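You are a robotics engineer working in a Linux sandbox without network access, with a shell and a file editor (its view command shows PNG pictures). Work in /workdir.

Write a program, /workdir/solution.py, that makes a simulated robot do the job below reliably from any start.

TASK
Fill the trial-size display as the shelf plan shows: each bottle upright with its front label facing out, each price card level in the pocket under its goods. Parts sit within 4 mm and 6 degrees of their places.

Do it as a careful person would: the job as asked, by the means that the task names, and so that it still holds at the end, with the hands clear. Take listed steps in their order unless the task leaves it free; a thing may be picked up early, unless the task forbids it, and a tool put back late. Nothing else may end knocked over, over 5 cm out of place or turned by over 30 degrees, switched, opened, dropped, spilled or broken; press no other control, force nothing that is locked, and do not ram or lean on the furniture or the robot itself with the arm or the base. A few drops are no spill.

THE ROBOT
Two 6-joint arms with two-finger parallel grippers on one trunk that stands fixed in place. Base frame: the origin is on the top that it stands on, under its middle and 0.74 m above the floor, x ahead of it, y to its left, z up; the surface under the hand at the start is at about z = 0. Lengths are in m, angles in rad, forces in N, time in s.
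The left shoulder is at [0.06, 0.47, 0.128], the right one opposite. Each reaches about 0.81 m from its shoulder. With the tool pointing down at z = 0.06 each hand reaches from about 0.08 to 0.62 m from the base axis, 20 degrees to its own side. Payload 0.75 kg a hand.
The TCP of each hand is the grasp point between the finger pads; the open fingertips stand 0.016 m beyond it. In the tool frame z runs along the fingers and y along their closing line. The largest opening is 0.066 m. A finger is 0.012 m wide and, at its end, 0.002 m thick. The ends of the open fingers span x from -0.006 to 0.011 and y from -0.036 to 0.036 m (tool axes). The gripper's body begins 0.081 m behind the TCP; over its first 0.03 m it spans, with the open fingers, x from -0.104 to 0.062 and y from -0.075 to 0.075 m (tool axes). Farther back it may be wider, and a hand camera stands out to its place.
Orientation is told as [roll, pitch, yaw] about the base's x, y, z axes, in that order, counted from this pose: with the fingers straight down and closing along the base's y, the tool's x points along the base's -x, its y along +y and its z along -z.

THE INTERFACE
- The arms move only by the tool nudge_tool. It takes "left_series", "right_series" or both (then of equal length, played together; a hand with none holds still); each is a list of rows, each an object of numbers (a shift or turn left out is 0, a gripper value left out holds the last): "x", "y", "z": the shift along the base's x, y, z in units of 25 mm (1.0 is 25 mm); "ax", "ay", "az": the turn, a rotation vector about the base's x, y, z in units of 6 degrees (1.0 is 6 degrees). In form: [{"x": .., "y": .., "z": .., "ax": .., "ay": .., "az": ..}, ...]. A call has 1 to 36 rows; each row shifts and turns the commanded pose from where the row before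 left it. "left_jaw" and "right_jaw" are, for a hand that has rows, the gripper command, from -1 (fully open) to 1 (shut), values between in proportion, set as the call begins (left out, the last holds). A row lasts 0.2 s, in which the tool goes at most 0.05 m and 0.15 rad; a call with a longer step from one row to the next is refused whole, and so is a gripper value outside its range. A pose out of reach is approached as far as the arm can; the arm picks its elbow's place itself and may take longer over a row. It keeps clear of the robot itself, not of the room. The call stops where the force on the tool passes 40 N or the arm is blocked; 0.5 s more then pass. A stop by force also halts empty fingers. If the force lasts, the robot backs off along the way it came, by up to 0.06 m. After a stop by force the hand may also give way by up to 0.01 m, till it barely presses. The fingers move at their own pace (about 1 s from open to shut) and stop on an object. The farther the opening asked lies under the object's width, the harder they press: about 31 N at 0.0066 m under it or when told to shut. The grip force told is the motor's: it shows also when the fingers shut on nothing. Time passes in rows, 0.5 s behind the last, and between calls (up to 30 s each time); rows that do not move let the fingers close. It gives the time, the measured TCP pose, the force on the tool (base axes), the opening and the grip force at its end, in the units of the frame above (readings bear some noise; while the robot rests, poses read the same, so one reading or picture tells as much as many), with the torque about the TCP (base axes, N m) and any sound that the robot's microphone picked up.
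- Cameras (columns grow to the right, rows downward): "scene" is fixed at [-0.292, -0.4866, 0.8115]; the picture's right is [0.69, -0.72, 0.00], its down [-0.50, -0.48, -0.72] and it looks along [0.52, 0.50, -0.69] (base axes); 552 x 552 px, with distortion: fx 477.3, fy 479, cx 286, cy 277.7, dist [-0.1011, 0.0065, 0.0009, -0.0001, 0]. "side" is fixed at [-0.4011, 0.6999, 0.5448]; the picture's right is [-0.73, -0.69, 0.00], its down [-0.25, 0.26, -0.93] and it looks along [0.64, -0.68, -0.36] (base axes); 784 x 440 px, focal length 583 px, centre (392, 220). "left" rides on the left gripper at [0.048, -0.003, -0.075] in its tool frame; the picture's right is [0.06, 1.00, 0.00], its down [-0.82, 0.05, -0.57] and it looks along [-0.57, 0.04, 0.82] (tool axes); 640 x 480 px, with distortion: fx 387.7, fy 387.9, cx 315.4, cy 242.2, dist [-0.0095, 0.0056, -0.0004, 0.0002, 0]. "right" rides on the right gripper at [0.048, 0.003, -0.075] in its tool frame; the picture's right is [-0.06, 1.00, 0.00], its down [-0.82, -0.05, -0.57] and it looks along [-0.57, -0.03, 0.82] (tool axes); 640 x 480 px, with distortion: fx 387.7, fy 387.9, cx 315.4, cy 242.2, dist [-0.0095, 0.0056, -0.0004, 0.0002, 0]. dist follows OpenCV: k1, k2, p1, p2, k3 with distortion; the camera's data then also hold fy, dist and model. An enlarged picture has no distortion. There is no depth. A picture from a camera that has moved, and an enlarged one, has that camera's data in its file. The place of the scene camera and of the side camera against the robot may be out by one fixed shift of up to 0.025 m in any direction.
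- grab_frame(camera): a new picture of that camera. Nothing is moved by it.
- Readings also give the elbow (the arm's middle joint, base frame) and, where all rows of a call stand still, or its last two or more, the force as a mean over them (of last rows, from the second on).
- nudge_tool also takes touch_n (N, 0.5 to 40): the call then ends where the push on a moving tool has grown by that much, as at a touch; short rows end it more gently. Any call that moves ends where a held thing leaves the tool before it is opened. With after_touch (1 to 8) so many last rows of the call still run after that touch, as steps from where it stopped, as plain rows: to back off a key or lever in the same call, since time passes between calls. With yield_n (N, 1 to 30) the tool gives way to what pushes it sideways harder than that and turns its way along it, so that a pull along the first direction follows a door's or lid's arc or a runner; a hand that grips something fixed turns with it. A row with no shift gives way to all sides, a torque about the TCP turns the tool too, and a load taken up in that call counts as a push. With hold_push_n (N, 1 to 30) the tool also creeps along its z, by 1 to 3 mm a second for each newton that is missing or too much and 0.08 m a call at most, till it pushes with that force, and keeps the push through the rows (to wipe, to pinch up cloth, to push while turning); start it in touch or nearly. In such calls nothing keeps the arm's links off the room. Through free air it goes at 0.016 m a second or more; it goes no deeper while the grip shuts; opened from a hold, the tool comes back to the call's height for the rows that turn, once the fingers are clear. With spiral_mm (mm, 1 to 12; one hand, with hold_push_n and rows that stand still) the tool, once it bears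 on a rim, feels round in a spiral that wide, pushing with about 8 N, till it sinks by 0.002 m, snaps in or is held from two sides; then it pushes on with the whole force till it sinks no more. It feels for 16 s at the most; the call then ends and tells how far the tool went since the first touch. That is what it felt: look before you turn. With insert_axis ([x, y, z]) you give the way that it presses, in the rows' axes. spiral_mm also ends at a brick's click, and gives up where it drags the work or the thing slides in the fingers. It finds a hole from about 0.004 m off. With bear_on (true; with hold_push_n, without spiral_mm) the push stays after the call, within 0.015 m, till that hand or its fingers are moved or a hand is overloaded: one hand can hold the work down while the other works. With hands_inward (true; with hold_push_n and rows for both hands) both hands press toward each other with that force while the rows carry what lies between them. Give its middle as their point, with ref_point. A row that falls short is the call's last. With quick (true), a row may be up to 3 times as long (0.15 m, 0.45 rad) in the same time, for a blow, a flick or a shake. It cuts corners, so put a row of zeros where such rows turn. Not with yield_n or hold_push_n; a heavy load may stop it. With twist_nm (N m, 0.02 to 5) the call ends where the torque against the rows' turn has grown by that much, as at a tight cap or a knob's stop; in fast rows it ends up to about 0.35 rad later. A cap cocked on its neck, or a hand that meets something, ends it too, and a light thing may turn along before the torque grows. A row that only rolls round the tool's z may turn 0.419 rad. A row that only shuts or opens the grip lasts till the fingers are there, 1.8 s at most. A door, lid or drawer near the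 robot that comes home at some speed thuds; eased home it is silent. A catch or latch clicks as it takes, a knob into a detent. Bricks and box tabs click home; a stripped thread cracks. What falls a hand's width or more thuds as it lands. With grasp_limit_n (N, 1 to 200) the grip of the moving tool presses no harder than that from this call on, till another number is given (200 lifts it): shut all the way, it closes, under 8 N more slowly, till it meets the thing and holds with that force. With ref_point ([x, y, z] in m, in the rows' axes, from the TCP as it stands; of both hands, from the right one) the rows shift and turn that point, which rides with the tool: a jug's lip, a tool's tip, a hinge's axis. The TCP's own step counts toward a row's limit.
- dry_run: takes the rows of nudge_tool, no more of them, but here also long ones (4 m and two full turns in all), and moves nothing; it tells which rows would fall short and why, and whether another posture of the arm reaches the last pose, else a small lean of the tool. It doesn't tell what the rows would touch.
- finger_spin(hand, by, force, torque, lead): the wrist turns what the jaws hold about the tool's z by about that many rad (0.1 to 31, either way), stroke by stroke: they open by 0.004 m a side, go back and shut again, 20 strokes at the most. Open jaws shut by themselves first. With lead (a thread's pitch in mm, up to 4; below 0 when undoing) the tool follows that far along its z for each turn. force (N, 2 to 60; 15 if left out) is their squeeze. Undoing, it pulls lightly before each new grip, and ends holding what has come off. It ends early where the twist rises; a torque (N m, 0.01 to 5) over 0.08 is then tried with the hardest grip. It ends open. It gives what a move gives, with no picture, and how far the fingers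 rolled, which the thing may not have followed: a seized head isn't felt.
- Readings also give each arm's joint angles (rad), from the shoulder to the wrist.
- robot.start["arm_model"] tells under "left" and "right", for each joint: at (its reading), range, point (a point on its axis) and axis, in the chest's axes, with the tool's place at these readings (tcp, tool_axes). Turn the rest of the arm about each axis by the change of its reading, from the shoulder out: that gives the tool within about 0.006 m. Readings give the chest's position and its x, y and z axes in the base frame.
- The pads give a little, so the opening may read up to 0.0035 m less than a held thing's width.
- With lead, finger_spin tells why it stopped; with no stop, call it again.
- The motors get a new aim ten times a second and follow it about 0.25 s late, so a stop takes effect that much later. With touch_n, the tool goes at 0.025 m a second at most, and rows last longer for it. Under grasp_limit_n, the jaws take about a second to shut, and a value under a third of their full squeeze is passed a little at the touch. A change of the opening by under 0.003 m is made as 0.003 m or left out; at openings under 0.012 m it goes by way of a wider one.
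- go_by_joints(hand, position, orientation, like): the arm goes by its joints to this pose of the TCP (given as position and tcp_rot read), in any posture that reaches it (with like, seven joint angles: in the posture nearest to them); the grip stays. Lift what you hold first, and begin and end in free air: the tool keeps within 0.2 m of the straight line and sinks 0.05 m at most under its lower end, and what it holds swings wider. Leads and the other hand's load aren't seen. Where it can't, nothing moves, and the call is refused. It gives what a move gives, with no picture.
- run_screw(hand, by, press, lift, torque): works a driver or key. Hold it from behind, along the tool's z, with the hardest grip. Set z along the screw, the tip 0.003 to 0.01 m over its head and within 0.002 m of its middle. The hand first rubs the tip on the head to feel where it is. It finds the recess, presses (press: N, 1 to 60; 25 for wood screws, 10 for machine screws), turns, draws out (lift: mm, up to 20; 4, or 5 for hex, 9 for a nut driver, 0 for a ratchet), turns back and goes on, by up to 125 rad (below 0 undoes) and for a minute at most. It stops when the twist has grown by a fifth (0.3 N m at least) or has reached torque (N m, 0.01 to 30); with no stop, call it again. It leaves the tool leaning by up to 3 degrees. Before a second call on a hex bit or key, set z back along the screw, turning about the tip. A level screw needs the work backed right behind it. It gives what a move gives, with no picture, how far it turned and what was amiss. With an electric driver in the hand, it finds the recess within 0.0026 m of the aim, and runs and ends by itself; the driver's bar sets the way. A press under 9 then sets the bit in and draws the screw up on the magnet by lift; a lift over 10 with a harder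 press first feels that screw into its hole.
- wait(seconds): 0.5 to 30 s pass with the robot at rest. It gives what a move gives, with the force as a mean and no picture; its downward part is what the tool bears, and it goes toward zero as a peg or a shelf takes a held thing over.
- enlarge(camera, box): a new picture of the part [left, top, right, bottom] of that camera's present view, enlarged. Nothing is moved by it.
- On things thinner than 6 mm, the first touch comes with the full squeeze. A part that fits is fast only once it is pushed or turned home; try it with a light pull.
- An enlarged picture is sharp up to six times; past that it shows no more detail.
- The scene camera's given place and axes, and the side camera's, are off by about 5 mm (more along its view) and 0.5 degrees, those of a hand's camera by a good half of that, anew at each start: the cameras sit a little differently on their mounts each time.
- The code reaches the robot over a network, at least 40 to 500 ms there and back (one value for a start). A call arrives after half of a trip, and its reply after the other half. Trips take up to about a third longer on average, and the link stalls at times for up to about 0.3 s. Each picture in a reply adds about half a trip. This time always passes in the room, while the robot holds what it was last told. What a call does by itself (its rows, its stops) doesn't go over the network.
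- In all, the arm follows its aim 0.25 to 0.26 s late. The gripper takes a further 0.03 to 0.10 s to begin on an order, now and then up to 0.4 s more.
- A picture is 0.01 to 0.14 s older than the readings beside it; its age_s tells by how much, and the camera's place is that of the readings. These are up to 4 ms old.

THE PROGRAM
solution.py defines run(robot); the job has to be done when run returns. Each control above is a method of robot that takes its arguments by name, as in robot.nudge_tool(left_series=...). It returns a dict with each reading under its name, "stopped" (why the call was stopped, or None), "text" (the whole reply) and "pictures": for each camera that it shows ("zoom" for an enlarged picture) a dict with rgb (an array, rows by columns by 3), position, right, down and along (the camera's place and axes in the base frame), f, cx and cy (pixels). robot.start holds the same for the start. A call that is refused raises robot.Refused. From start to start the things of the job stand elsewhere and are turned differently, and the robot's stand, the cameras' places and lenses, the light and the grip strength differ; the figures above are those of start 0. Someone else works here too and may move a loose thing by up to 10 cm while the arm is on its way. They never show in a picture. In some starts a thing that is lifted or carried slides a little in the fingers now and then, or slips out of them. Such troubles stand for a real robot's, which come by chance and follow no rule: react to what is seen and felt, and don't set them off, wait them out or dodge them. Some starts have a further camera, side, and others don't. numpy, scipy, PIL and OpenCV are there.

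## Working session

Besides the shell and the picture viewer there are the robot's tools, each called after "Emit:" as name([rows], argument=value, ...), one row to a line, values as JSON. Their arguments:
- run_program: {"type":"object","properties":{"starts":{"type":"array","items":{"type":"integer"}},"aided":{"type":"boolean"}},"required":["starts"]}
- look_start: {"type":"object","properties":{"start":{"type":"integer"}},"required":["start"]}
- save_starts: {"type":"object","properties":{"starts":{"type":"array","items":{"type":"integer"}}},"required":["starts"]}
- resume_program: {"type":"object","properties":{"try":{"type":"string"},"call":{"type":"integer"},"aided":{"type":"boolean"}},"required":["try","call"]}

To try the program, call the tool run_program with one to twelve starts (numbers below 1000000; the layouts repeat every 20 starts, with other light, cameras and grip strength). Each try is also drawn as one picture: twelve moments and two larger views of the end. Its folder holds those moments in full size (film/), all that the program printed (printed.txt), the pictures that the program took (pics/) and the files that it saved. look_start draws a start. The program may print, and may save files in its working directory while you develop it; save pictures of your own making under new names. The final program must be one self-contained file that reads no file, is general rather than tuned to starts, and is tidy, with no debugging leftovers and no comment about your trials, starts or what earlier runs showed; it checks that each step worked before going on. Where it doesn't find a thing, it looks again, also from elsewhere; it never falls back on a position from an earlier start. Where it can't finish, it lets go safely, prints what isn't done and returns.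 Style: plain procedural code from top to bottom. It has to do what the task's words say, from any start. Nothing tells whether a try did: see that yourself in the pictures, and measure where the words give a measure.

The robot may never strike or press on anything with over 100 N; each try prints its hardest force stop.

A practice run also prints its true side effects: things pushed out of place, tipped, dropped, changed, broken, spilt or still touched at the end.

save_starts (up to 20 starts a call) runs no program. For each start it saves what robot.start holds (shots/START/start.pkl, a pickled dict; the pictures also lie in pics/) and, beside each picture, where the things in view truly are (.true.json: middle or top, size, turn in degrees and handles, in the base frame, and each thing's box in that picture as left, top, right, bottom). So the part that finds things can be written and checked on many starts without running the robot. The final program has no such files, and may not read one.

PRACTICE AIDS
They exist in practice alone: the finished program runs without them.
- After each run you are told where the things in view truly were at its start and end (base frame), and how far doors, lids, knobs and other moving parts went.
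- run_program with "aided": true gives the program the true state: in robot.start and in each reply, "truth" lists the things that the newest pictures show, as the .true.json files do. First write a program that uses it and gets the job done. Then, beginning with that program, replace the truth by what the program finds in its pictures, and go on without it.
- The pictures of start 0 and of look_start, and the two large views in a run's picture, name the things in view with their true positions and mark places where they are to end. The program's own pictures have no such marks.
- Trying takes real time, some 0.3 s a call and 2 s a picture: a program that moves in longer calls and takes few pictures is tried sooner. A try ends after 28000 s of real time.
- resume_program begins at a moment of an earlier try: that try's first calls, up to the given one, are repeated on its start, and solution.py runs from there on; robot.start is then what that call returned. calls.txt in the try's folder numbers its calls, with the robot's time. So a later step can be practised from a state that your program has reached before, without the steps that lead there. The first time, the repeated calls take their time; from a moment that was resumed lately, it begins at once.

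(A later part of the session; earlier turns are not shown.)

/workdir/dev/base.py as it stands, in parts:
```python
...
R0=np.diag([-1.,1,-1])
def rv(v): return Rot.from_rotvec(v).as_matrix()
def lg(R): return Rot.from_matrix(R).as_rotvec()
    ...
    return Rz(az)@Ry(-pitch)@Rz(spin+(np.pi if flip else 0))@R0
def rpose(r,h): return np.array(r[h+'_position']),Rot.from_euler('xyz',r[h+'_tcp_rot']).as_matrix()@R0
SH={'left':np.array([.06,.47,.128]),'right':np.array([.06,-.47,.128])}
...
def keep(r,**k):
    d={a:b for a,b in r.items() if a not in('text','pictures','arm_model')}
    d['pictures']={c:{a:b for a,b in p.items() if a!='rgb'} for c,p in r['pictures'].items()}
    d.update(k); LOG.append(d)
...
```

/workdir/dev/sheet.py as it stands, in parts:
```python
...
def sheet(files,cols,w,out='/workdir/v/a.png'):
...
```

View /workdir/v/a.png

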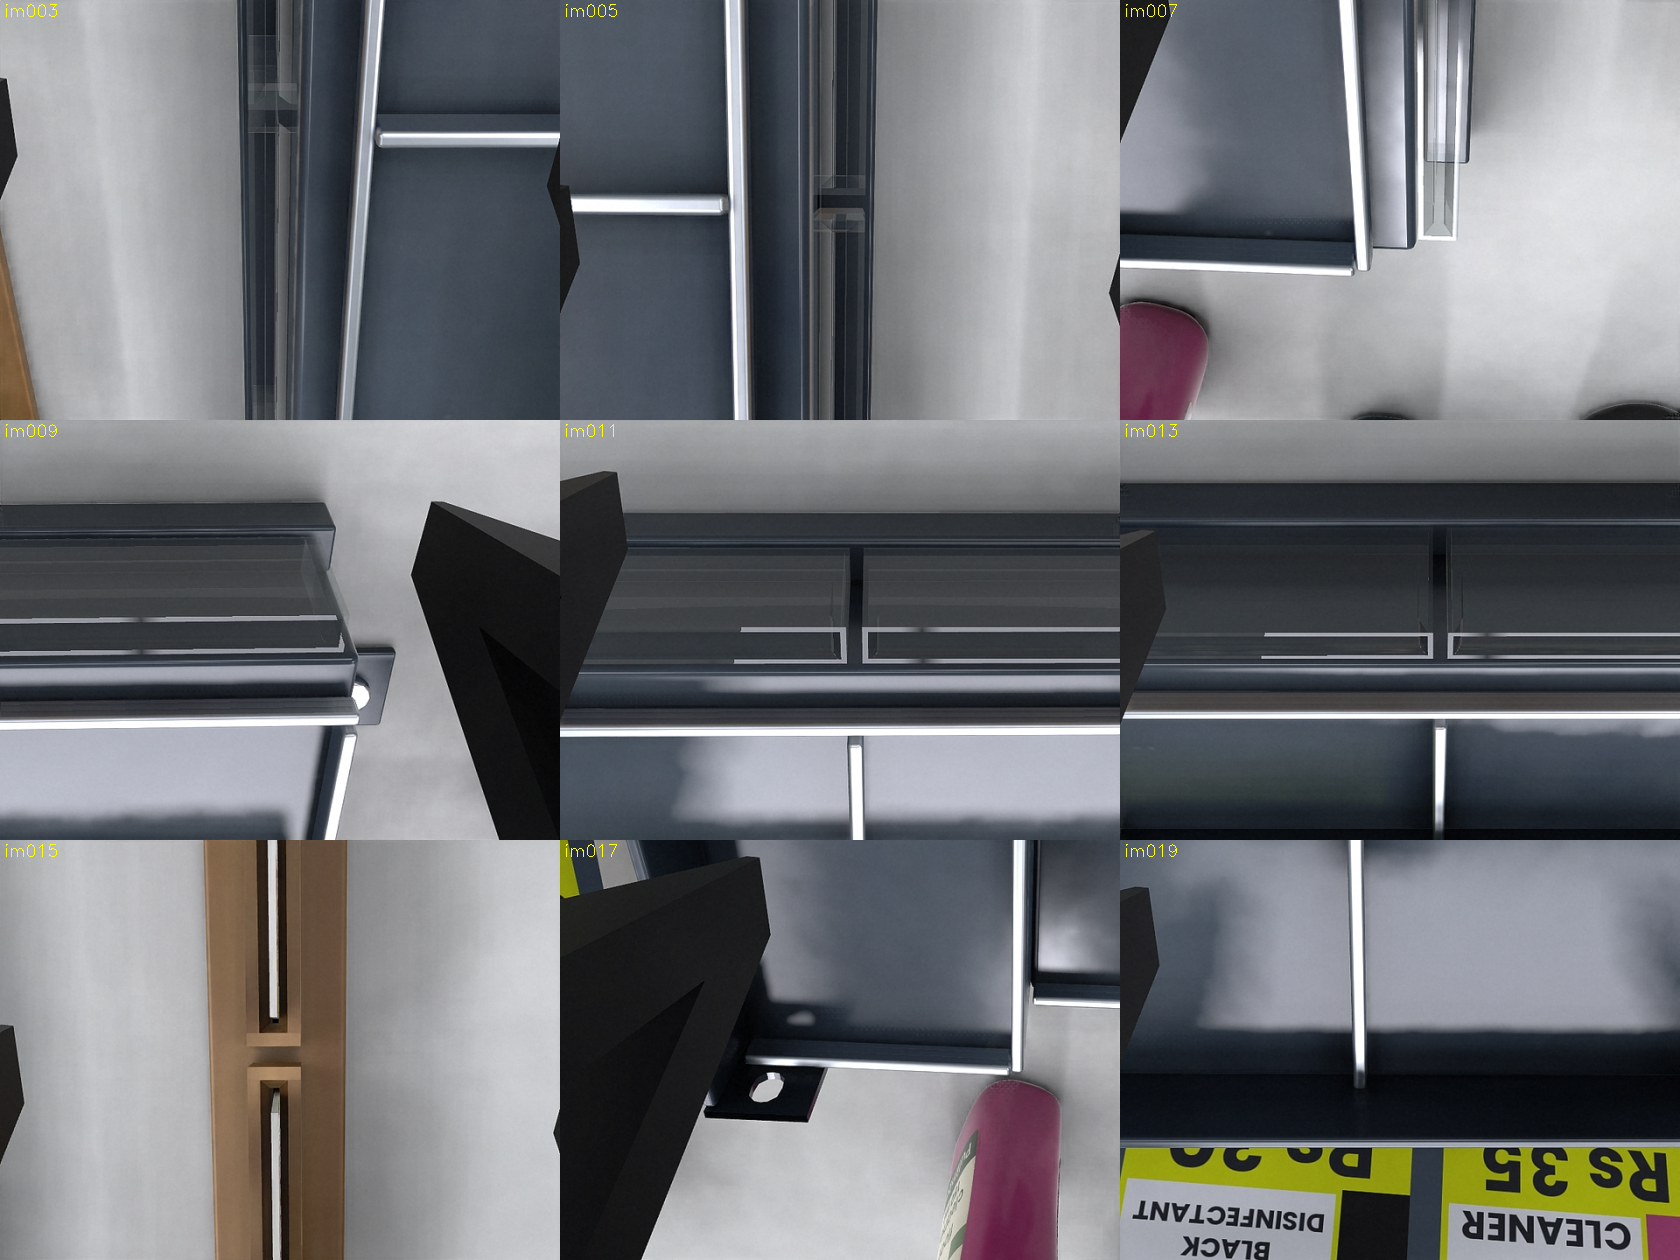

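```bash
cd /workdir; cat > dev/vis.py <<'E'
import numpy as np, cv2, pickle, json
from scipy.spatial.transform import Rotation as Rot
from scipy.ndimage import map_coordinates
from base import *
class View:
    def __init__(s,p,rgb):
        s.p=np.array(p['position'],float); R=np.array([p['right'],p['down'],p['along']],float).T
        u,_,v=np.linalg.svd(R); s.R=u@v; s.p0,s.R0=s.p.copy(),s.R.copy()
        s.K=np.array([[p['f'],0,p['cx']],[0,p.get('fy',p['f']),p['cy']],[0,0,1]])
        if 'dist' in p: rgb=cv2.undistort(rgb,s.K,np.array(p['dist'],float))
        s.rgb=rgb; s.h,s.w=rgb.shape[:2]; s.f=p['f']
        s.free=cv2.erode((rgb.max(2)>0).astype(np.uint8),np.ones((5,5)),borderValue=0)
        g=cv2.GaussianBlur(np.sqrt(rgb.astype(np.float32)),(0,0),.8)
        s.gx=cv2.Sobel(g,-1,1,0)/8; s.gy=cv2.Sobel(g,-1,0,1)/8
def proj(v,X,p=None,R=None):
    c=(X-(v.p if p is None else p))@(v.R if R is None else R)
    z=np.maximum(c[...,2:],1e-3)
    return c[...,:2]/z*[v.K[0,0],v.K[1,1]]+v.K[:2,2]
def load(run):
    L=pickle.load(open(run+'/log.pkl','rb')); out=[]
    for d in L:
        if 'im' in d:
            v=View(list(d['pictures'].values())[0],cv2.imread(f"{run}/im{d['im']:03d}.png")[...,::-1].copy()); v.d=d; v.hand=d['cam']; v.n=d['im']; out.append(v)
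    return L,out
def sample(im,uv):
    return cv2.remap(im,uv[...,0].astype(np.float32),uv[...,1].astype(np.float32),cv2.INTER_LINEAR,borderMode=cv2.BORDER_CONSTANT)
def hidden(p,X,boxes):
    d=(p-X)[:,None]; d=np.where(np.abs(d)<1e-9,1e-9,d)
    a=(boxes[None,:,0]+2e-4-X[:,None])/d; b=(boxes[None,:,1]-2e-4-X[:,None])/d
    lo=np.minimum(a,b).max(2); hi=np.maximum(a,b).min(2)
    return ((hi>np.maximum(lo,0))&(lo<1)).any(1)
def finger_mask(v,hand,gap):
    s=1 if hand=='right' else -1
    pc=np.array([.048,s*.003,-.075]); Rc=np.array([[-s*.0598,.9982,0],[-.8178,-s*.049,-.5734],[-.5723,-s*.0343,.8193]]).T
    m=np.zeros((v.h,v.w),np.uint8)
    for k in (1,-1):
        P=np.array([[x,k*(gap/2+y),z] for x,y,z in [(.016,-.004,.02),(-.008,-.004,.02),(.016,.007,.02),(-.008,.007,.02),(.022,-.004,-.04),(-.022,-.004,-.07),(.022,.03,-.04),(-.022,.035,-.07),(.005,-.004,-.07),(.005,.04,-.07)]])
        cv2.fillConvexPoly(m,cv2.convexHull(np.clip(proj(v,P,pc,Rc),-5000,5000).astype(np.int32)),1)
    return m
def profiles(v,X,Dn,T):
    u=proj(v,X); t=proj(v,X+1e-3*Dn)-u; ln=np.linalg.norm(t,axis=1,keepdims=True); t/=ln+1e-9; n=t[:,::-1]*[1,-1]
    ts=np.arange(-T,T+.1,.5 if T<13 else 1.); g=0
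    for k in (-3,0,3):
        P=u[:,None]+ts[None,:,None]*n[:,None]+k*t[:,None]
        g=g+sample(v.gx,P)*n[:,0,None,None]+sample(v.gy,P)*n[:,1,None,None]
    g=np.linalg.norm(g,axis=2)/3*(sample(v.free,u[:,None]+ts[None,:,None]*n[:,None])>0)
    return u,n,ts,g
def targets(g,ts,at,sig):
    w=g*np.exp(-.5*((ts-at[:,None])/sig)**2); s=w.sum(1)+1e-9
    c=s*(ts[1]-ts[0])/np.sqrt(sig)
    return (w*ts).sum(1)/s,c
def peaks(g):
    top=cv2.dilate(g,np.ones((1,5),np.uint8))
    return (g/(top+1e-6))**4*g*g/(g*g+.3**2)
def seen(v,X,boxes):
    u=proj(v,X); z=(X-v.p)@v.R[:,2]
    ok=(z>.03)&(u[:,0]>3)&(u[:,0]<v.w-4)&(u[:,1]>3)&(u[:,1]<v.h-4)
    ok[ok]=v.free[u[ok,1].astype(int),u[ok,0].astype(int)]>0
    ok[ok]=~hidden(v.p,X[ok],boxes)
    return ok
def jac(v,X,n):
    c=(X-v.p)@v.R; z=c[:,2]
    a=np.stack([n[:,0]*v.K[0,0]/z,n[:,1]*v.K[1,1]/z,-(n[:,0]*v.K[0,0]*c[:,0]+n[:,1]*v.K[1,1]*c[:,1])/z**2],1)@v.R.T
    return np.hstack([-a,np.cross(a,X-v.p)]),a
def refine(v,X0,D0,boxes,sigs,prior=(.01,.05)):
    Pi=np.diag([prior[0]**-2]*3+[prior[1]**-2]*3); pa,Ra=v.p.copy(),v.R.copy()
    for sig in sigs:
        ok=seen(v,X0,boxes); X=X0[ok]
        if len(X)<10: return 0
        u,n,ts,g=profiles(v,X,D0[ok],max(5,3.5*sig)); g=peaks(g)
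        for it in range(8):
            at=((proj(v,X)-u)*n).sum(1); m,c=targets(g,ts,at,sig); J,_=jac(v,X,n); w=c/max(sig,1)**2*.3
            e=np.r_[v.p-pa,lg(v.R@Ra.T)]
            d=np.linalg.solve(J.T@(J*w[:,None])+Pi,1.5*J.T@(w*(m-at))-Pi@e)
            v.p=v.p+d[:3]; v.R=rv(d[3:])@v.R
    v.fit=(ok,u,n,m,c); v.H=J.T@(J*w[:,None])
    return c.mean()
def search(v,X0,D0,boxes,span=7):
    "turn the camera so that the model's edges meet the picture's"
    ok=seen(v,X0,boxes); X=X0[ok][::2]; Dn=D0[ok][::2]
    best=(-1,); k=v.f/390*2
    maps=[]
    for a in np.arange(8)*np.pi/8:
        g=np.linalg.norm(v.gx*np.cos(a)+v.gy*np.sin(a),axis=2); o=np.linalg.norm(v.gy*np.cos(a)-v.gx*np.sin(a),axis=2)
        g=np.maximum(g-2*o,0); g=(g*g/(g*g+.3**2)*v.free).astype(np.float32)
        maps.append(cv2.GaussianBlur(g,(0,0),k)-cv2.GaussianBlur(g,(0,0),5*k))
    maps=np.pad(np.array(maps),((0,0),(1,1),(1,1)))
    s=np.radians(np.arange(-span,span+.01,.4)); A,B=[a.ravel() for a in np.meshgrid(s,s)]
    for c in np.radians(np.arange(-span,span+.01,1.)):
        Rs=v.R@Rot.from_rotvec(np.c_[A,B,A*0+c]).as_matrix()
        R1=v.R@rv([0,0,c]); t=proj(v,X+1e-3*Dn,R=R1)-proj(v,X,R=R1); b=np.round(np.arctan2(-t[:,0],t[:,1])/(np.pi/8)).astype(int)%8
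        u=np.round(proj(v,X[None],R=Rs)).astype(int)+1
        sc=maps[b[None],np.clip(u[...,1],0,v.h+1),np.clip(u[...,0],0,v.w+1)].sum(1)
        if sc.max()>best[0]: best=(sc.max(),Rs[sc.argmax()])
    v.R=best[1]
def draw(v,X,boxes=None,k=1,col=(0,0,255),im=None):
    if im is None: im=cv2.resize(v.rgb[...,::-1],None,fx=k,fy=k,interpolation=cv2.INTER_CUBIC)
    if boxes is not None: X=X[seen(v,X,boxes)]
    for u in proj(v,X): cv2.circle(im,tuple(int(a) for a in ((u+.5)*k-.5)*16),16,col,-1,cv2.LINE_AA,4)
    return im
P0=dict(xl=272.5,zl=9.,xb=283.,z1=40.,xr=292.5,t=2.4,hr=7.,hd=7.5,x2=360.,xr2=360.,z2=70.,x3=428.,z3=95.,W=180.,ys=178.8,ly=75.,lz0=50.,lz1=69.,pit=90.,t3=1.5)
def display(P,y0=0):
    globals().update(P); S=[]
    def ly_(x,z,w=W): S.append(((x,-w,z),(x,w,z)))
    B=[((xl,-W,-5),(xb,W,zl)),((xb,-W,-5),(x2,W,z1)),((x2,-W,-5),(x3+t3,W,z2)),((x3,-W,0),(x3+t3,W,z3)),((xr,-W,z1),(xr+t,W,z1+hr)),((xr2,-W,z2),(xr2+t,W,z2+hr))]
    ly_(xl,0);ly_(xl,zl);ly_(xb,z1);ly_(xr,z1+hr);ly_(xr+t,z1+hr);ly_(xr2,z2+hr);ly_(xr2+t,z2+hr);ly_(x3+t3,z3)
    for y in (-ys,-pit,0,pit,ys):
        for a,b,z in ((xr+t,x2,z1),(xr2+t,x3,z2)):
            B.append(((a,y-t/2,z),(b,y+t/2,z+hd)))
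            for e in (-t/2,t/2): S.append(((a+2,y+e,z+hd),(b-2,y+e,z+hd)))
    for y in (-W,W): S+=[((xl,y,0),(310,y,0)),((xl,y,0),(xl,y,zl)),((xb,y,zl),(xb,y,z1)),((x2,y,z1+8),(x2,y,z2)),((340,y,0),(420,y,0))]
    for z in (lz0,lz1): ly_(x2-.3,z,ly)
    for y in (-ly,ly): S+=[((x2-.3,y,lz0),(x2-.3,y,lz1))]*2
    if not hasattr(display,'n'): display.n=[max(2,int(np.linalg.norm(np.subtract(a,b))/5)) for a,b in S]
    X=[];Dn=[]
    for (a,b),n in zip(S,display.n):
        a,b=np.array(a),np.array(b); X.append(a+(b-a)*((np.arange(n)+.5)/n)[:,None]); Dn.append(np.tile((b-a)/np.linalg.norm(b-a),(n,1)))
    o=np.array([0,y0,0])
    return np.vstack(X)/1e3+o,np.vstack(Dn),np.array(B)/1e3+o
E
cat > dev/fit1.py <<'E'
import sys; sys.path.insert(0,'/workdir/dev')
from vis import *; from sheet import sheet
L,V=load('runs/004_start1'); X,Dn,B=display(P0,-.02); ims=[]
for v in V:
    v.free&=1-finger_mask(v,v.hand,.066)
    search(v,X,Dn,B); q=refine(v,X,Dn,B,[6,4,3,2,1.5,1])
    print(v.n,v.hand,round(q,2),np.round((v.p-v.p0)*1e3,1),np.round(np.degrees(lg(v.R@v.R0.T)),1))
    im=draw(v,X,B); im[v.free==0,0]=120; ims.append(im)
sheet(ims[:20],5,340)
E
time python3 dev/fit1.py
```

```text
1 left 1.1 [-4.5 -4.3 -1.5] [-0.1 -2.1  1.5]
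2 left 0.96 [6.5 5.6 3. ] [-1.3  0.1  0.2]
3 left 0.95 [-3.6 -5.4 -1.9] [ 0.4 -2.2  0.7]
4 left 1.06 [-1.1 -3.9  2.6] [-0.2 -0.9  1.2]
5 left 0.99 [ 6.3 -2.  18. ] [-1.1  1.6  0.4]
6 left 0.84 [ 4.5 -0.  17.2] [-1.6  2.5 -0.9]
7 left 1.05 [-1.  -0.9  1.6] [-1.1 -0.9  0.1]
8 left 0.94 [ 4.2 -1.1  3.4] [-1.3  1.1  0.6]
9 left 1.07 [-2.6 -3.   1.8] [ 0.1 -0.8  0.5]
10 left 1.08 [-3.  -2.3  0.5] [-0.8 -0.7  0.6]
11 left 1.13 [-3.6 -1.   0.3] [-1.2 -1.   0.9]
12 left 1.19 [-1.   0.7  1.1] [-0.8 -0.3  0.5]
13 left 1.15 [-7.1  0.7  1.2] [-0.9 -1.2  0.5]
14 left 1.19 [-10.1   0.2   1.7] [-0.9 -1.6  0.7]
15 left 1.18 [-11.4  -0.4   2.5] [-1.  -1.4  0.6]
16 left 1.01 [ -8.8 -16.    3. ] [ 2.5 -0.9  0.3]
17 left 1.13 [4.  1.9 8.4] [-0.9  3.   0.2]
18 left 1.04 [9.7 0.4 8.3] [0.5 3.2 2.3]
19 left 1.12 [-3.6  0.1  0.5] [-0.7 -1.3  0.9]
20 left 0.95 [-1.3 -1.2 -3.6] [-0.1 -2.2  0.1]
21 right 1.08 [19.7  4.6 -0.7] [ 3.8  3.7 -1. ]
22 right 1.12 [-1.7  7.1 -4.1] [ 3.2  1.4 -2.3]
23 right 1.1 [-3.8  6.8 -3. ] [ 3.4  1.2 -2.6]
24 right 1.12 [-3.9  7.2 -1.3] [ 3.2  1.6 -2.7]
25 right 1.09 [-11.3   6.8  -9.8] [ 3.7 -0.2 -2. ]
26 right 1.07 [ -9.8  10.  -10.1] [ 3.2  0.7 -1.8]
27 right 1.06 [-5.6  6.8 -3.7] [ 3.7  1.1 -2.4]
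28 right 0.93 [ 6.5  4.  -8.4] [ 5.   4.6 -2.5]
29 right 0.88 [ 5.2  3.  -5. ] [ 4.5  3.7 -3.2]
30 right 1.01 [ 0.8  1.  -1.6] [ 5.3  4.6 -3.1]
31 right 0.95 [-1.   4.2 -3. ] [ 5.7  2.9 -2.3]
32 right 1.03 [13.2 -5.1  9.8] [ 6.2  5.6 -1.4]
33 right 1.22 [-6.3  1.1  0.5] [ 4.6  0.2 -2.1]
34 right 1.23 [-8.9 -0.1  0.1] [ 4.6 -0.6 -2.4]
35 right 1.21 [-8.4  1.   1.5] [ 4.4  0.2 -2.1]
36 right 1.19 [-10.5   1.1   1.2] [ 4.4 -0.3 -1.9]
37 right 1.14 [13.6  4.5 10.4] [ 3.   6.  -3.8]
38 right 1.05 [ 4.   3.4 16.9] [ 3.4  3.2 -3.1]
39 right 1.19 [-7.3  4.7 -2.5] [ 3.8  0.3 -2.1]
40 right 1.03 [-1.2  3.3 -2.1] [ 3.7  1.9 -2. ]
real	0m13.456s
user	0m12.915s
sys	0m0.744s
```

View /workdir/v/a.png

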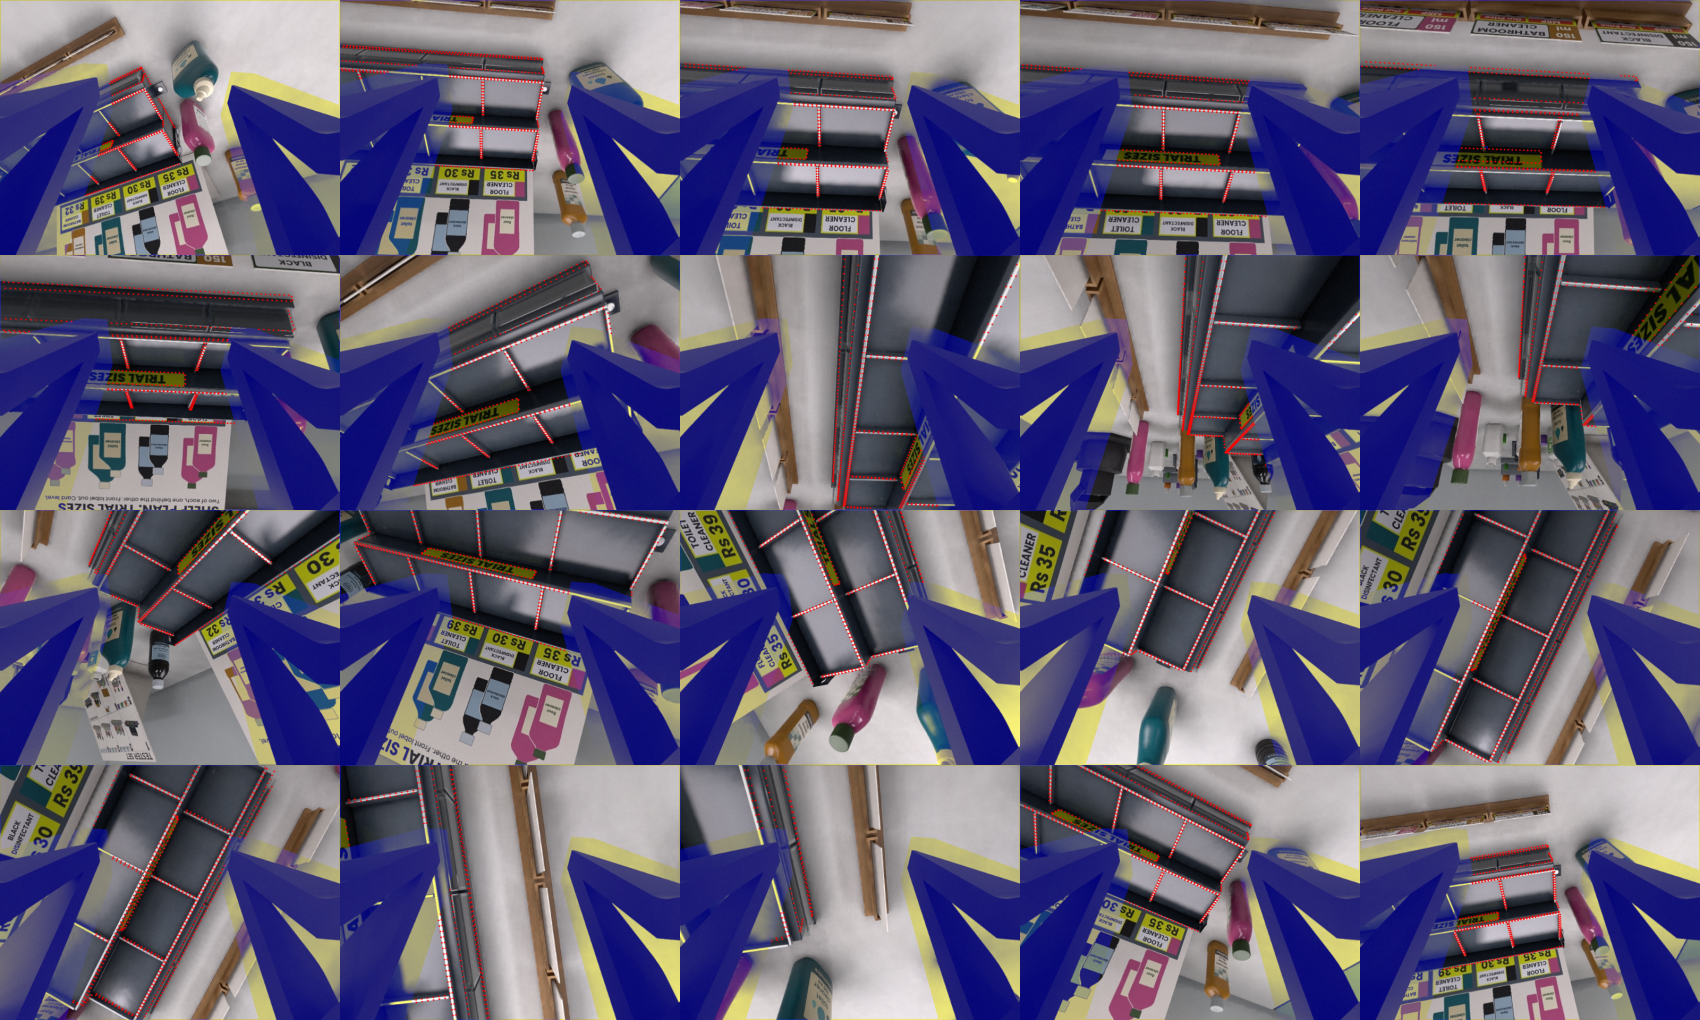

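```bash
cd /workdir; cat > dev/fit2.py <<'E'
import sys; sys.path.insert(0,'/workdir/dev')
from vis import *; from sheet import sheet
V=[]
for run,y0 in (('runs/004_start1',-.02),('runs/005_start9',.08)):
    for v in load(run)[1]:
        if v.d['box'] is None: v.y0=y0; v.free&=1-finger_mask(v,v.hand,.066); V.append(v)
P=dict(P0); P.update(xl=276,xb=286,zl=9)
def locate(v,first):
    X,Dn,B=display(P,v.y0); best=(-1,)
    starts=[(v.p,v.R)]
    if first:
        v.p,v.R=v.p0.copy(),v.R0.copy(); search(v,X,Dn,B); starts.append((v.p,v.R))
    p,R=starts[-1]; c=p+R[:,2]*max(.1,(p[2]-.05)/-R[2,2]*.9)
    for k in range(5):
        d=rv(np.random.randn(3)*.03); starts.append((c+d@(p-c)+np.random.randn(3)*.002,d@R))
    for v.p,v.R in starts:
        q=refine(v,X,Dn,B,[4,2.5,1.5,1])
        if q>best[0]: best=(q,v.p,v.R,v.fit)
    v.q,v.p,v.R,v.fit=best
names=[k for k in P if k not in('x2','pit','t3','x3')]+['t3']
for rnd in range(5):
    for v in V: locate(v,rnd in(0,2))
    for sig in (2.5,2,1.5,1.5,1,1):
        X0,Dn,B=display(P); dX=np.stack([(display({**P,k:P[k]+1})[0]-X0) for k in names],2)
        A=np.eye(len(names))*.01;b=0
        for v in V:
            X,Dn,B=display(P,v.y0); refine(v,X,Dn,B,[sig]); ok,u,n,m,c=v.fit
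            at=((proj(v,X[ok])-u)*n).sum(1); J,a=jac(v,X[ok],n); G=np.einsum('ij,ijk->ik',a,dX[ok]); w=c[:,None]*.3
            H=J.T@(J*w)+np.diag([1e4]*3+[400]*3); C=G.T@(J*w)@np.linalg.inv(H)
            A=A+G.T@(G*w)-C@(J*w).T@G; b=b+(G*w).T@(m-at)-C@(J*w).T@(m-at)
        d=np.linalg.solve(A,b)*1.5
        for k,x in zip(names,d): P[k]+=x
    print(np.mean([v.q for v in V]).round(3),{k:round(float(x),1) for k,x in P.items()})
for v in V: locate(v,False); print(v.n,v.hand,round(v.q,2),np.round((v.p-v.p0)*1e3,1),np.round(np.degrees(lg(v.R@v.R0.T)),1))
pickle.dump((P,[(v.p,v.R) for v in V]),open('dev/fit2.pkl','wb'))
sheet([draw(v,*display(P,v.y0)[::2],k=2) for v in (V[5],V[6],V[12],V[43])],2,850)
E
time python3 dev/fit2.py
```

```text
1.084 {'xl': 276.3, 'zl': 8.4, 'xb': 286.2, 'z1': 40.3, 'xr': 291.8, 't': 2.6, 'hr': 8.5, 'hd': 9.6, 'x2': 360.0, 'xr2': 360.0, 'z2': 70.6, 'x3': 428.0, 'z3': 97.5, 'W': 180.7, 'ys': 179.4, 'ly': 75.3, 'lz0': 52.5, 'lz1': 72.4, 'pit': 90.0, 't3': 1.4}
1.121 {'xl': 276.3, 'zl': 8.9, 'xb': 286.4, 'z1': 40.4, 'xr': 291.5, 't': 2.7, 'hr': 8.9, 'hd': 9.6, 'x2': 360.0, 'xr2': 359.8, 'z2': 70.6, 'x3': 428.0, 'z3': 95.7, 'W': 180.9, 'ys': 179.8, 'ly': 75.2, 'lz0': 52.9, 'lz1': 72.9, 'pit': 90.0, 't3': 2.5}
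1.133 {'xl': 276.3, 'zl': 10.1, 'xb': 286.5, 'z1': 41.4, 'xr': 291.5, 't': 2.7, 'hr': 8.8, 'hd': 9.5, 'x2': 360.0, 'xr2': 359.9, 'z2': 71.5, 'x3': 428.0, 'z3': 96.5, 'W': 180.9, 'ys': 179.7, 'ly': 75.3, 'lz0': 53.8, 'lz1': 73.8, 'pit': 90.0, 't3': 2.5}
1.136 {'xl': 276.3, 'zl': 11.7, 'xb': 286.6, 'z1': 43.3, 'xr': 291.5, 't': 2.7, 'hr': 8.9, 'hd': 9.7, 'x2': 360.0, 'xr2': 359.8, 'z2': 73.4, 'x3': 428.0, 'z3': 98.6, 'W': 180.8, 'ys': 179.6, 'ly': 75.3, 'lz0': 55.8, 'lz1': 75.7, 'pit': 90.0, 't3': 2.5}
1.145 {'xl': 276.2, 'zl': 12.2, 'xb': 286.6, 'z1': 44.1, 'xr': 291.4, 't': 2.7, 'hr': 8.9, 'hd': 10.3, 'x2': 360.0, 'xr2': 359.8, 'z2': 74.6, 'x3': 428.0, 'z3': 100.2, 'W': 180.8, 'ys': 179.4, 'ly': 75.3, 'lz0': 57.1, 'lz1': 76.9, 'pit': 90.0, 't3': 2.4}
1 left 1.12 [11.6 -2.6 17.3] [0.4 0.5 0.7]
2 left 1.07 [ 21.3 -14.7  24.8] [1.6 3.4 2.1]
3 left 1.02 [  2.6 -13.    9.7] [ 1.7 -0.6  1.6]
4 left 1.05 [ 1.5 -2.8 17.4] [-0.4  0.8  1.1]
5 left 1.2 [-7.2 -4.2  9.3] [-1.  -1.6  0.6]
6 left 1.13 [-9.5 -3.6 11.2] [-1.7 -1.2  0.1]
7 left 1.16 [-5.9 -3.7  3.8] [-0.6 -2.7  0.5]
8 left 1.02 [-4.2 -9.3  3.4] [-0.3 -3.1  0.7]
9 left 1.03 [-5.6 -2.1  8. ] [-0.1 -1.8  0.5]
10 left 1.08 [-5.7 -2.2  9.3] [-0.3 -1.3  0.7]
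11 left 1.19 [-8.6 -3.   8.7] [-0.5 -1.9  1.2]
12 left 1.24 [-7.4 -1.   7.3] [-0.4 -1.6  0.8]
13 left 1.19 [-6.4 -0.1 10.1] [-0.7 -0.8  0.6]
14 left 1.21 [-12.2  -0.8   9.7] [-0.7 -2.   0.7]
15 left 1.23 [-10.4  -0.3  10.4] [-1.  -1.1  0.6]
16 left 1.2 [-13.9  -0.1  10.1] [-1.  -1.8  0.6]
17 left 1.13 [ 8.6 37.3 15.5] [-8.6  3.5 -1.3]
18 left 1.19 [ -5.3 -38.1  19.2] [ 5.7 -0.7  1.8]
19 left 1.18 [-8.6 -1.3  6.3] [-0.5 -2.2  1.1]
20 left 1.12 [-8.9 -2.5  1.4] [-0.6 -3.   1.1]
21 right 1.11 [-3.8 -2.  -8.8] [ 4.8 -0.6 -1.2]
22 right 1.08 [-0.5 23.5  1.9] [ 0.4  1.2 -3.3]
23 right 1.16 [-10.4   7.5  -1.9] [ 3.4 -0.7 -2.7]
24 right 1.21 [-9.8  7.  -0.8] [ 3.3 -0.2 -2.6]
25 right 1.28 [-10.3   6.4   4.2] [ 3.8  1.3 -2. ]
26 right 1.19 [-12.    5.7   4.6] [ 3.9  2.1 -1.3]
27 right 1.2 [-9.4  7.4 -1.3] [ 3.7 -0.5 -2.5]
28 right 1.17 [-8.1  4.4  1.4] [ 3.2  0.5 -2.8]
29 right 1.13 [-6.2  5.   5. ] [ 2.6  0.4 -3.8]
30 right 1.16 [-6.5  6.   6.7] [ 2.8  1.6 -3.5]
31 right 1.21 [-10.9   6.8   3.8] [ 3.6  0.3 -2.4]
32 right 1.26 [-9.5  6.4  4.9] [ 3.9 -0.2 -2.3]
33 right 1.26 [-5.   2.3  9.4] [ 4.4  0.7 -2.3]
34 right 1.27 [-11.8   1.    7.9] [ 4.3 -1.2 -2.4]
35 right 1.28 [-9.3  0.9  9.2] [ 4.4  0.1 -2.1]
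36 right 1.24 [-10.6   1.2   9. ] [ 4.4 -0.2 -1.9]
37 right 1.18 [14.5 10.1 13.1] [ 2.   5.3 -4. ]
38 right 1.24 [-6.9 11.2 18. ] [ 3.4 -0.1 -3.3]
39 right 1.26 [-12.3   5.    2.5] [ 3.8 -0.7 -2.2]
40 right 1.12 [-14.2   5.1  -4.5] [ 3.4 -0.7 -2.1]
1 left 1.07 [10.1 -3.8 12.2] [ 1.9  0.3 -1.9]
2 left 1.06 [12.9  0.4 10.3] [ 0.4  4.4 -3. ]
4 left 1.1 [ -1.5 -10.    9.6] [ 5.   1.1 -3. ]
6 left 1.1 [-7.2 -4.   3. ] [ 1.6 -3.  -2.9]
8 left 1.14 [-4.6 -0.7  0.4] [ 1.4 -3.3 -3. ]
10 left 1.16 [-4.8  0.3  0.8] [ 1.1 -3.2 -3.2]
12 left 1.13 [-5.6 -2.2  5.6] [ 0.9 -2.4 -3.2]
14 left 0.97 [ 2.6 -5.1  8.7] [ 0.3  1.3 -4.1]
16 left 1.09 [-4.  -0.2  8. ] [ 0.4 -1.1 -2.5]
18 left 1.2 [-7.3 -1.   2.9] [ 1.8 -3.  -2.3]
real	1m7.343s
user	1m7.059s
sys	0m0.477s
```

View /workdir/v/a.png

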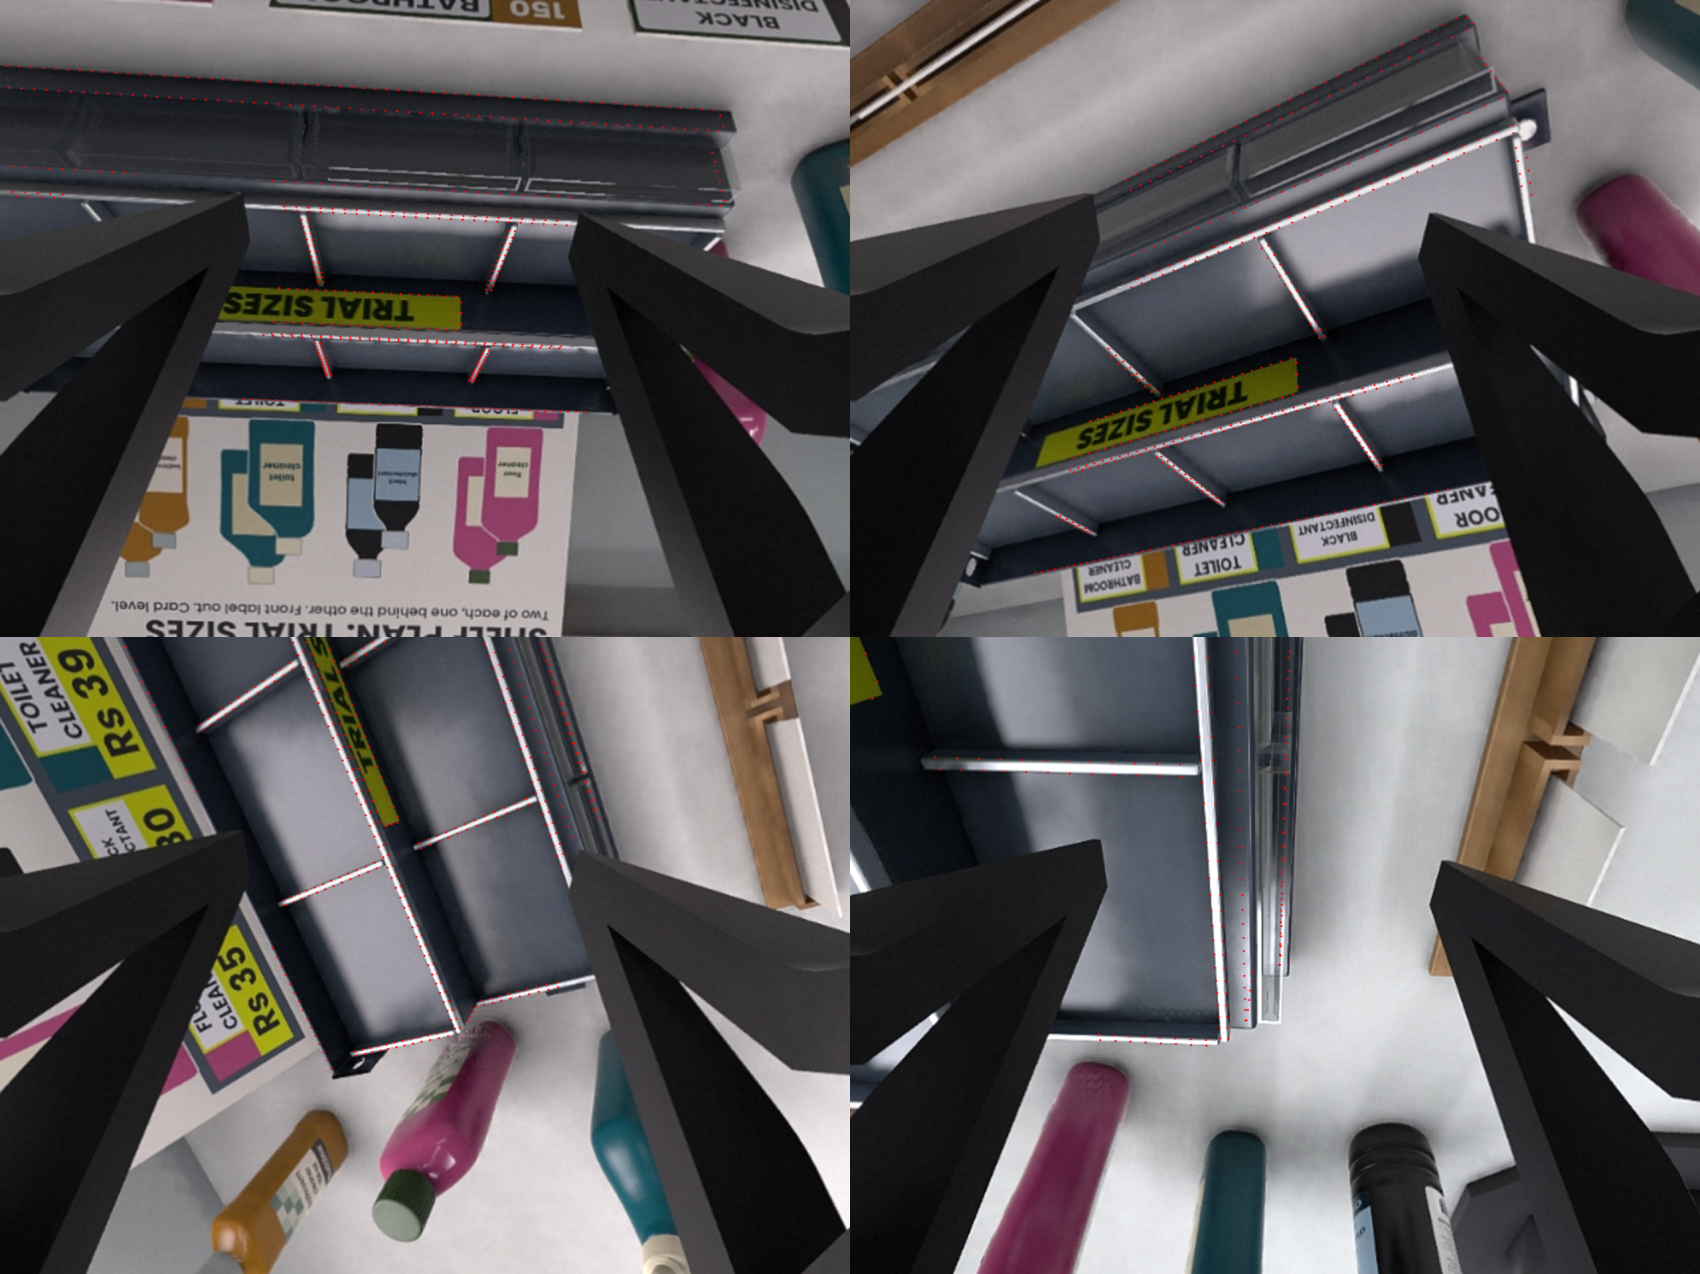

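```bash
cd /workdir; cat > dev/crop.py <<'E'
import cv2,numpy as np
def crop(f,x,y,w,h,k,gain=1.6,step=10):
    i=cv2.imread(f) if isinstance(f,str) else f
    i=cv2.resize(i[y:y+h,x:x+w],None,fx=k,fy=k,interpolation=cv2.INTER_CUBIC)
    i=(255*(i/255.)**(1/gain)).astype(np.uint8)
    for a in range(-(-x//step)*step,x+w,step):
        u=int((a-x+.5)*k); cv2.line(i,(u,0),(u,8),(0,255,255)); 
        if a%(2*step)==0: cv2.putText(i,str(a),(u-12,20),0,.4,(0,0,255))
        for b in range(-(-y//step)*step,y+h,step): cv2.circle(i,(u,int((b-y+.5)*k)),1,(0,0,255),-1)
    for b in range(-(-y//step)*step,y+h,step):
        u=int((b-y+.5)*k)
        if b%(2*step)==0: cv2.putText(i,str(b),(2,u+4),0,.4,(0,0,255))
    return i
E
python3 -c "
import sys; sys.path.insert(0,'dev')
from crop import *
P='runs/003_start0/pics/';Q='runs/005_start9/'
a=[crop(P+'006_zoom.png',20,100,140,140,4),crop(P+'007_zoom.png',240,270,140,140,4),crop(P+'011_zoom.png',180,270,175,170,3.2)]
b=[crop(Q+'im007.png',250,160,175,175,3.2),crop(Q+'im009.png',270,80,280,280,2,step=20),crop(P+'010_zoom.png',140,305,112,112,5)]
f=lambda l:np.hstack([np.pad(i,((0,560-i.shape[0]),(0,0),(0,0))) for i in l])
cv2.imwrite('v/a.png',np.vstack([f(a),f(b)]))
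"
```

```text
(no output)
```

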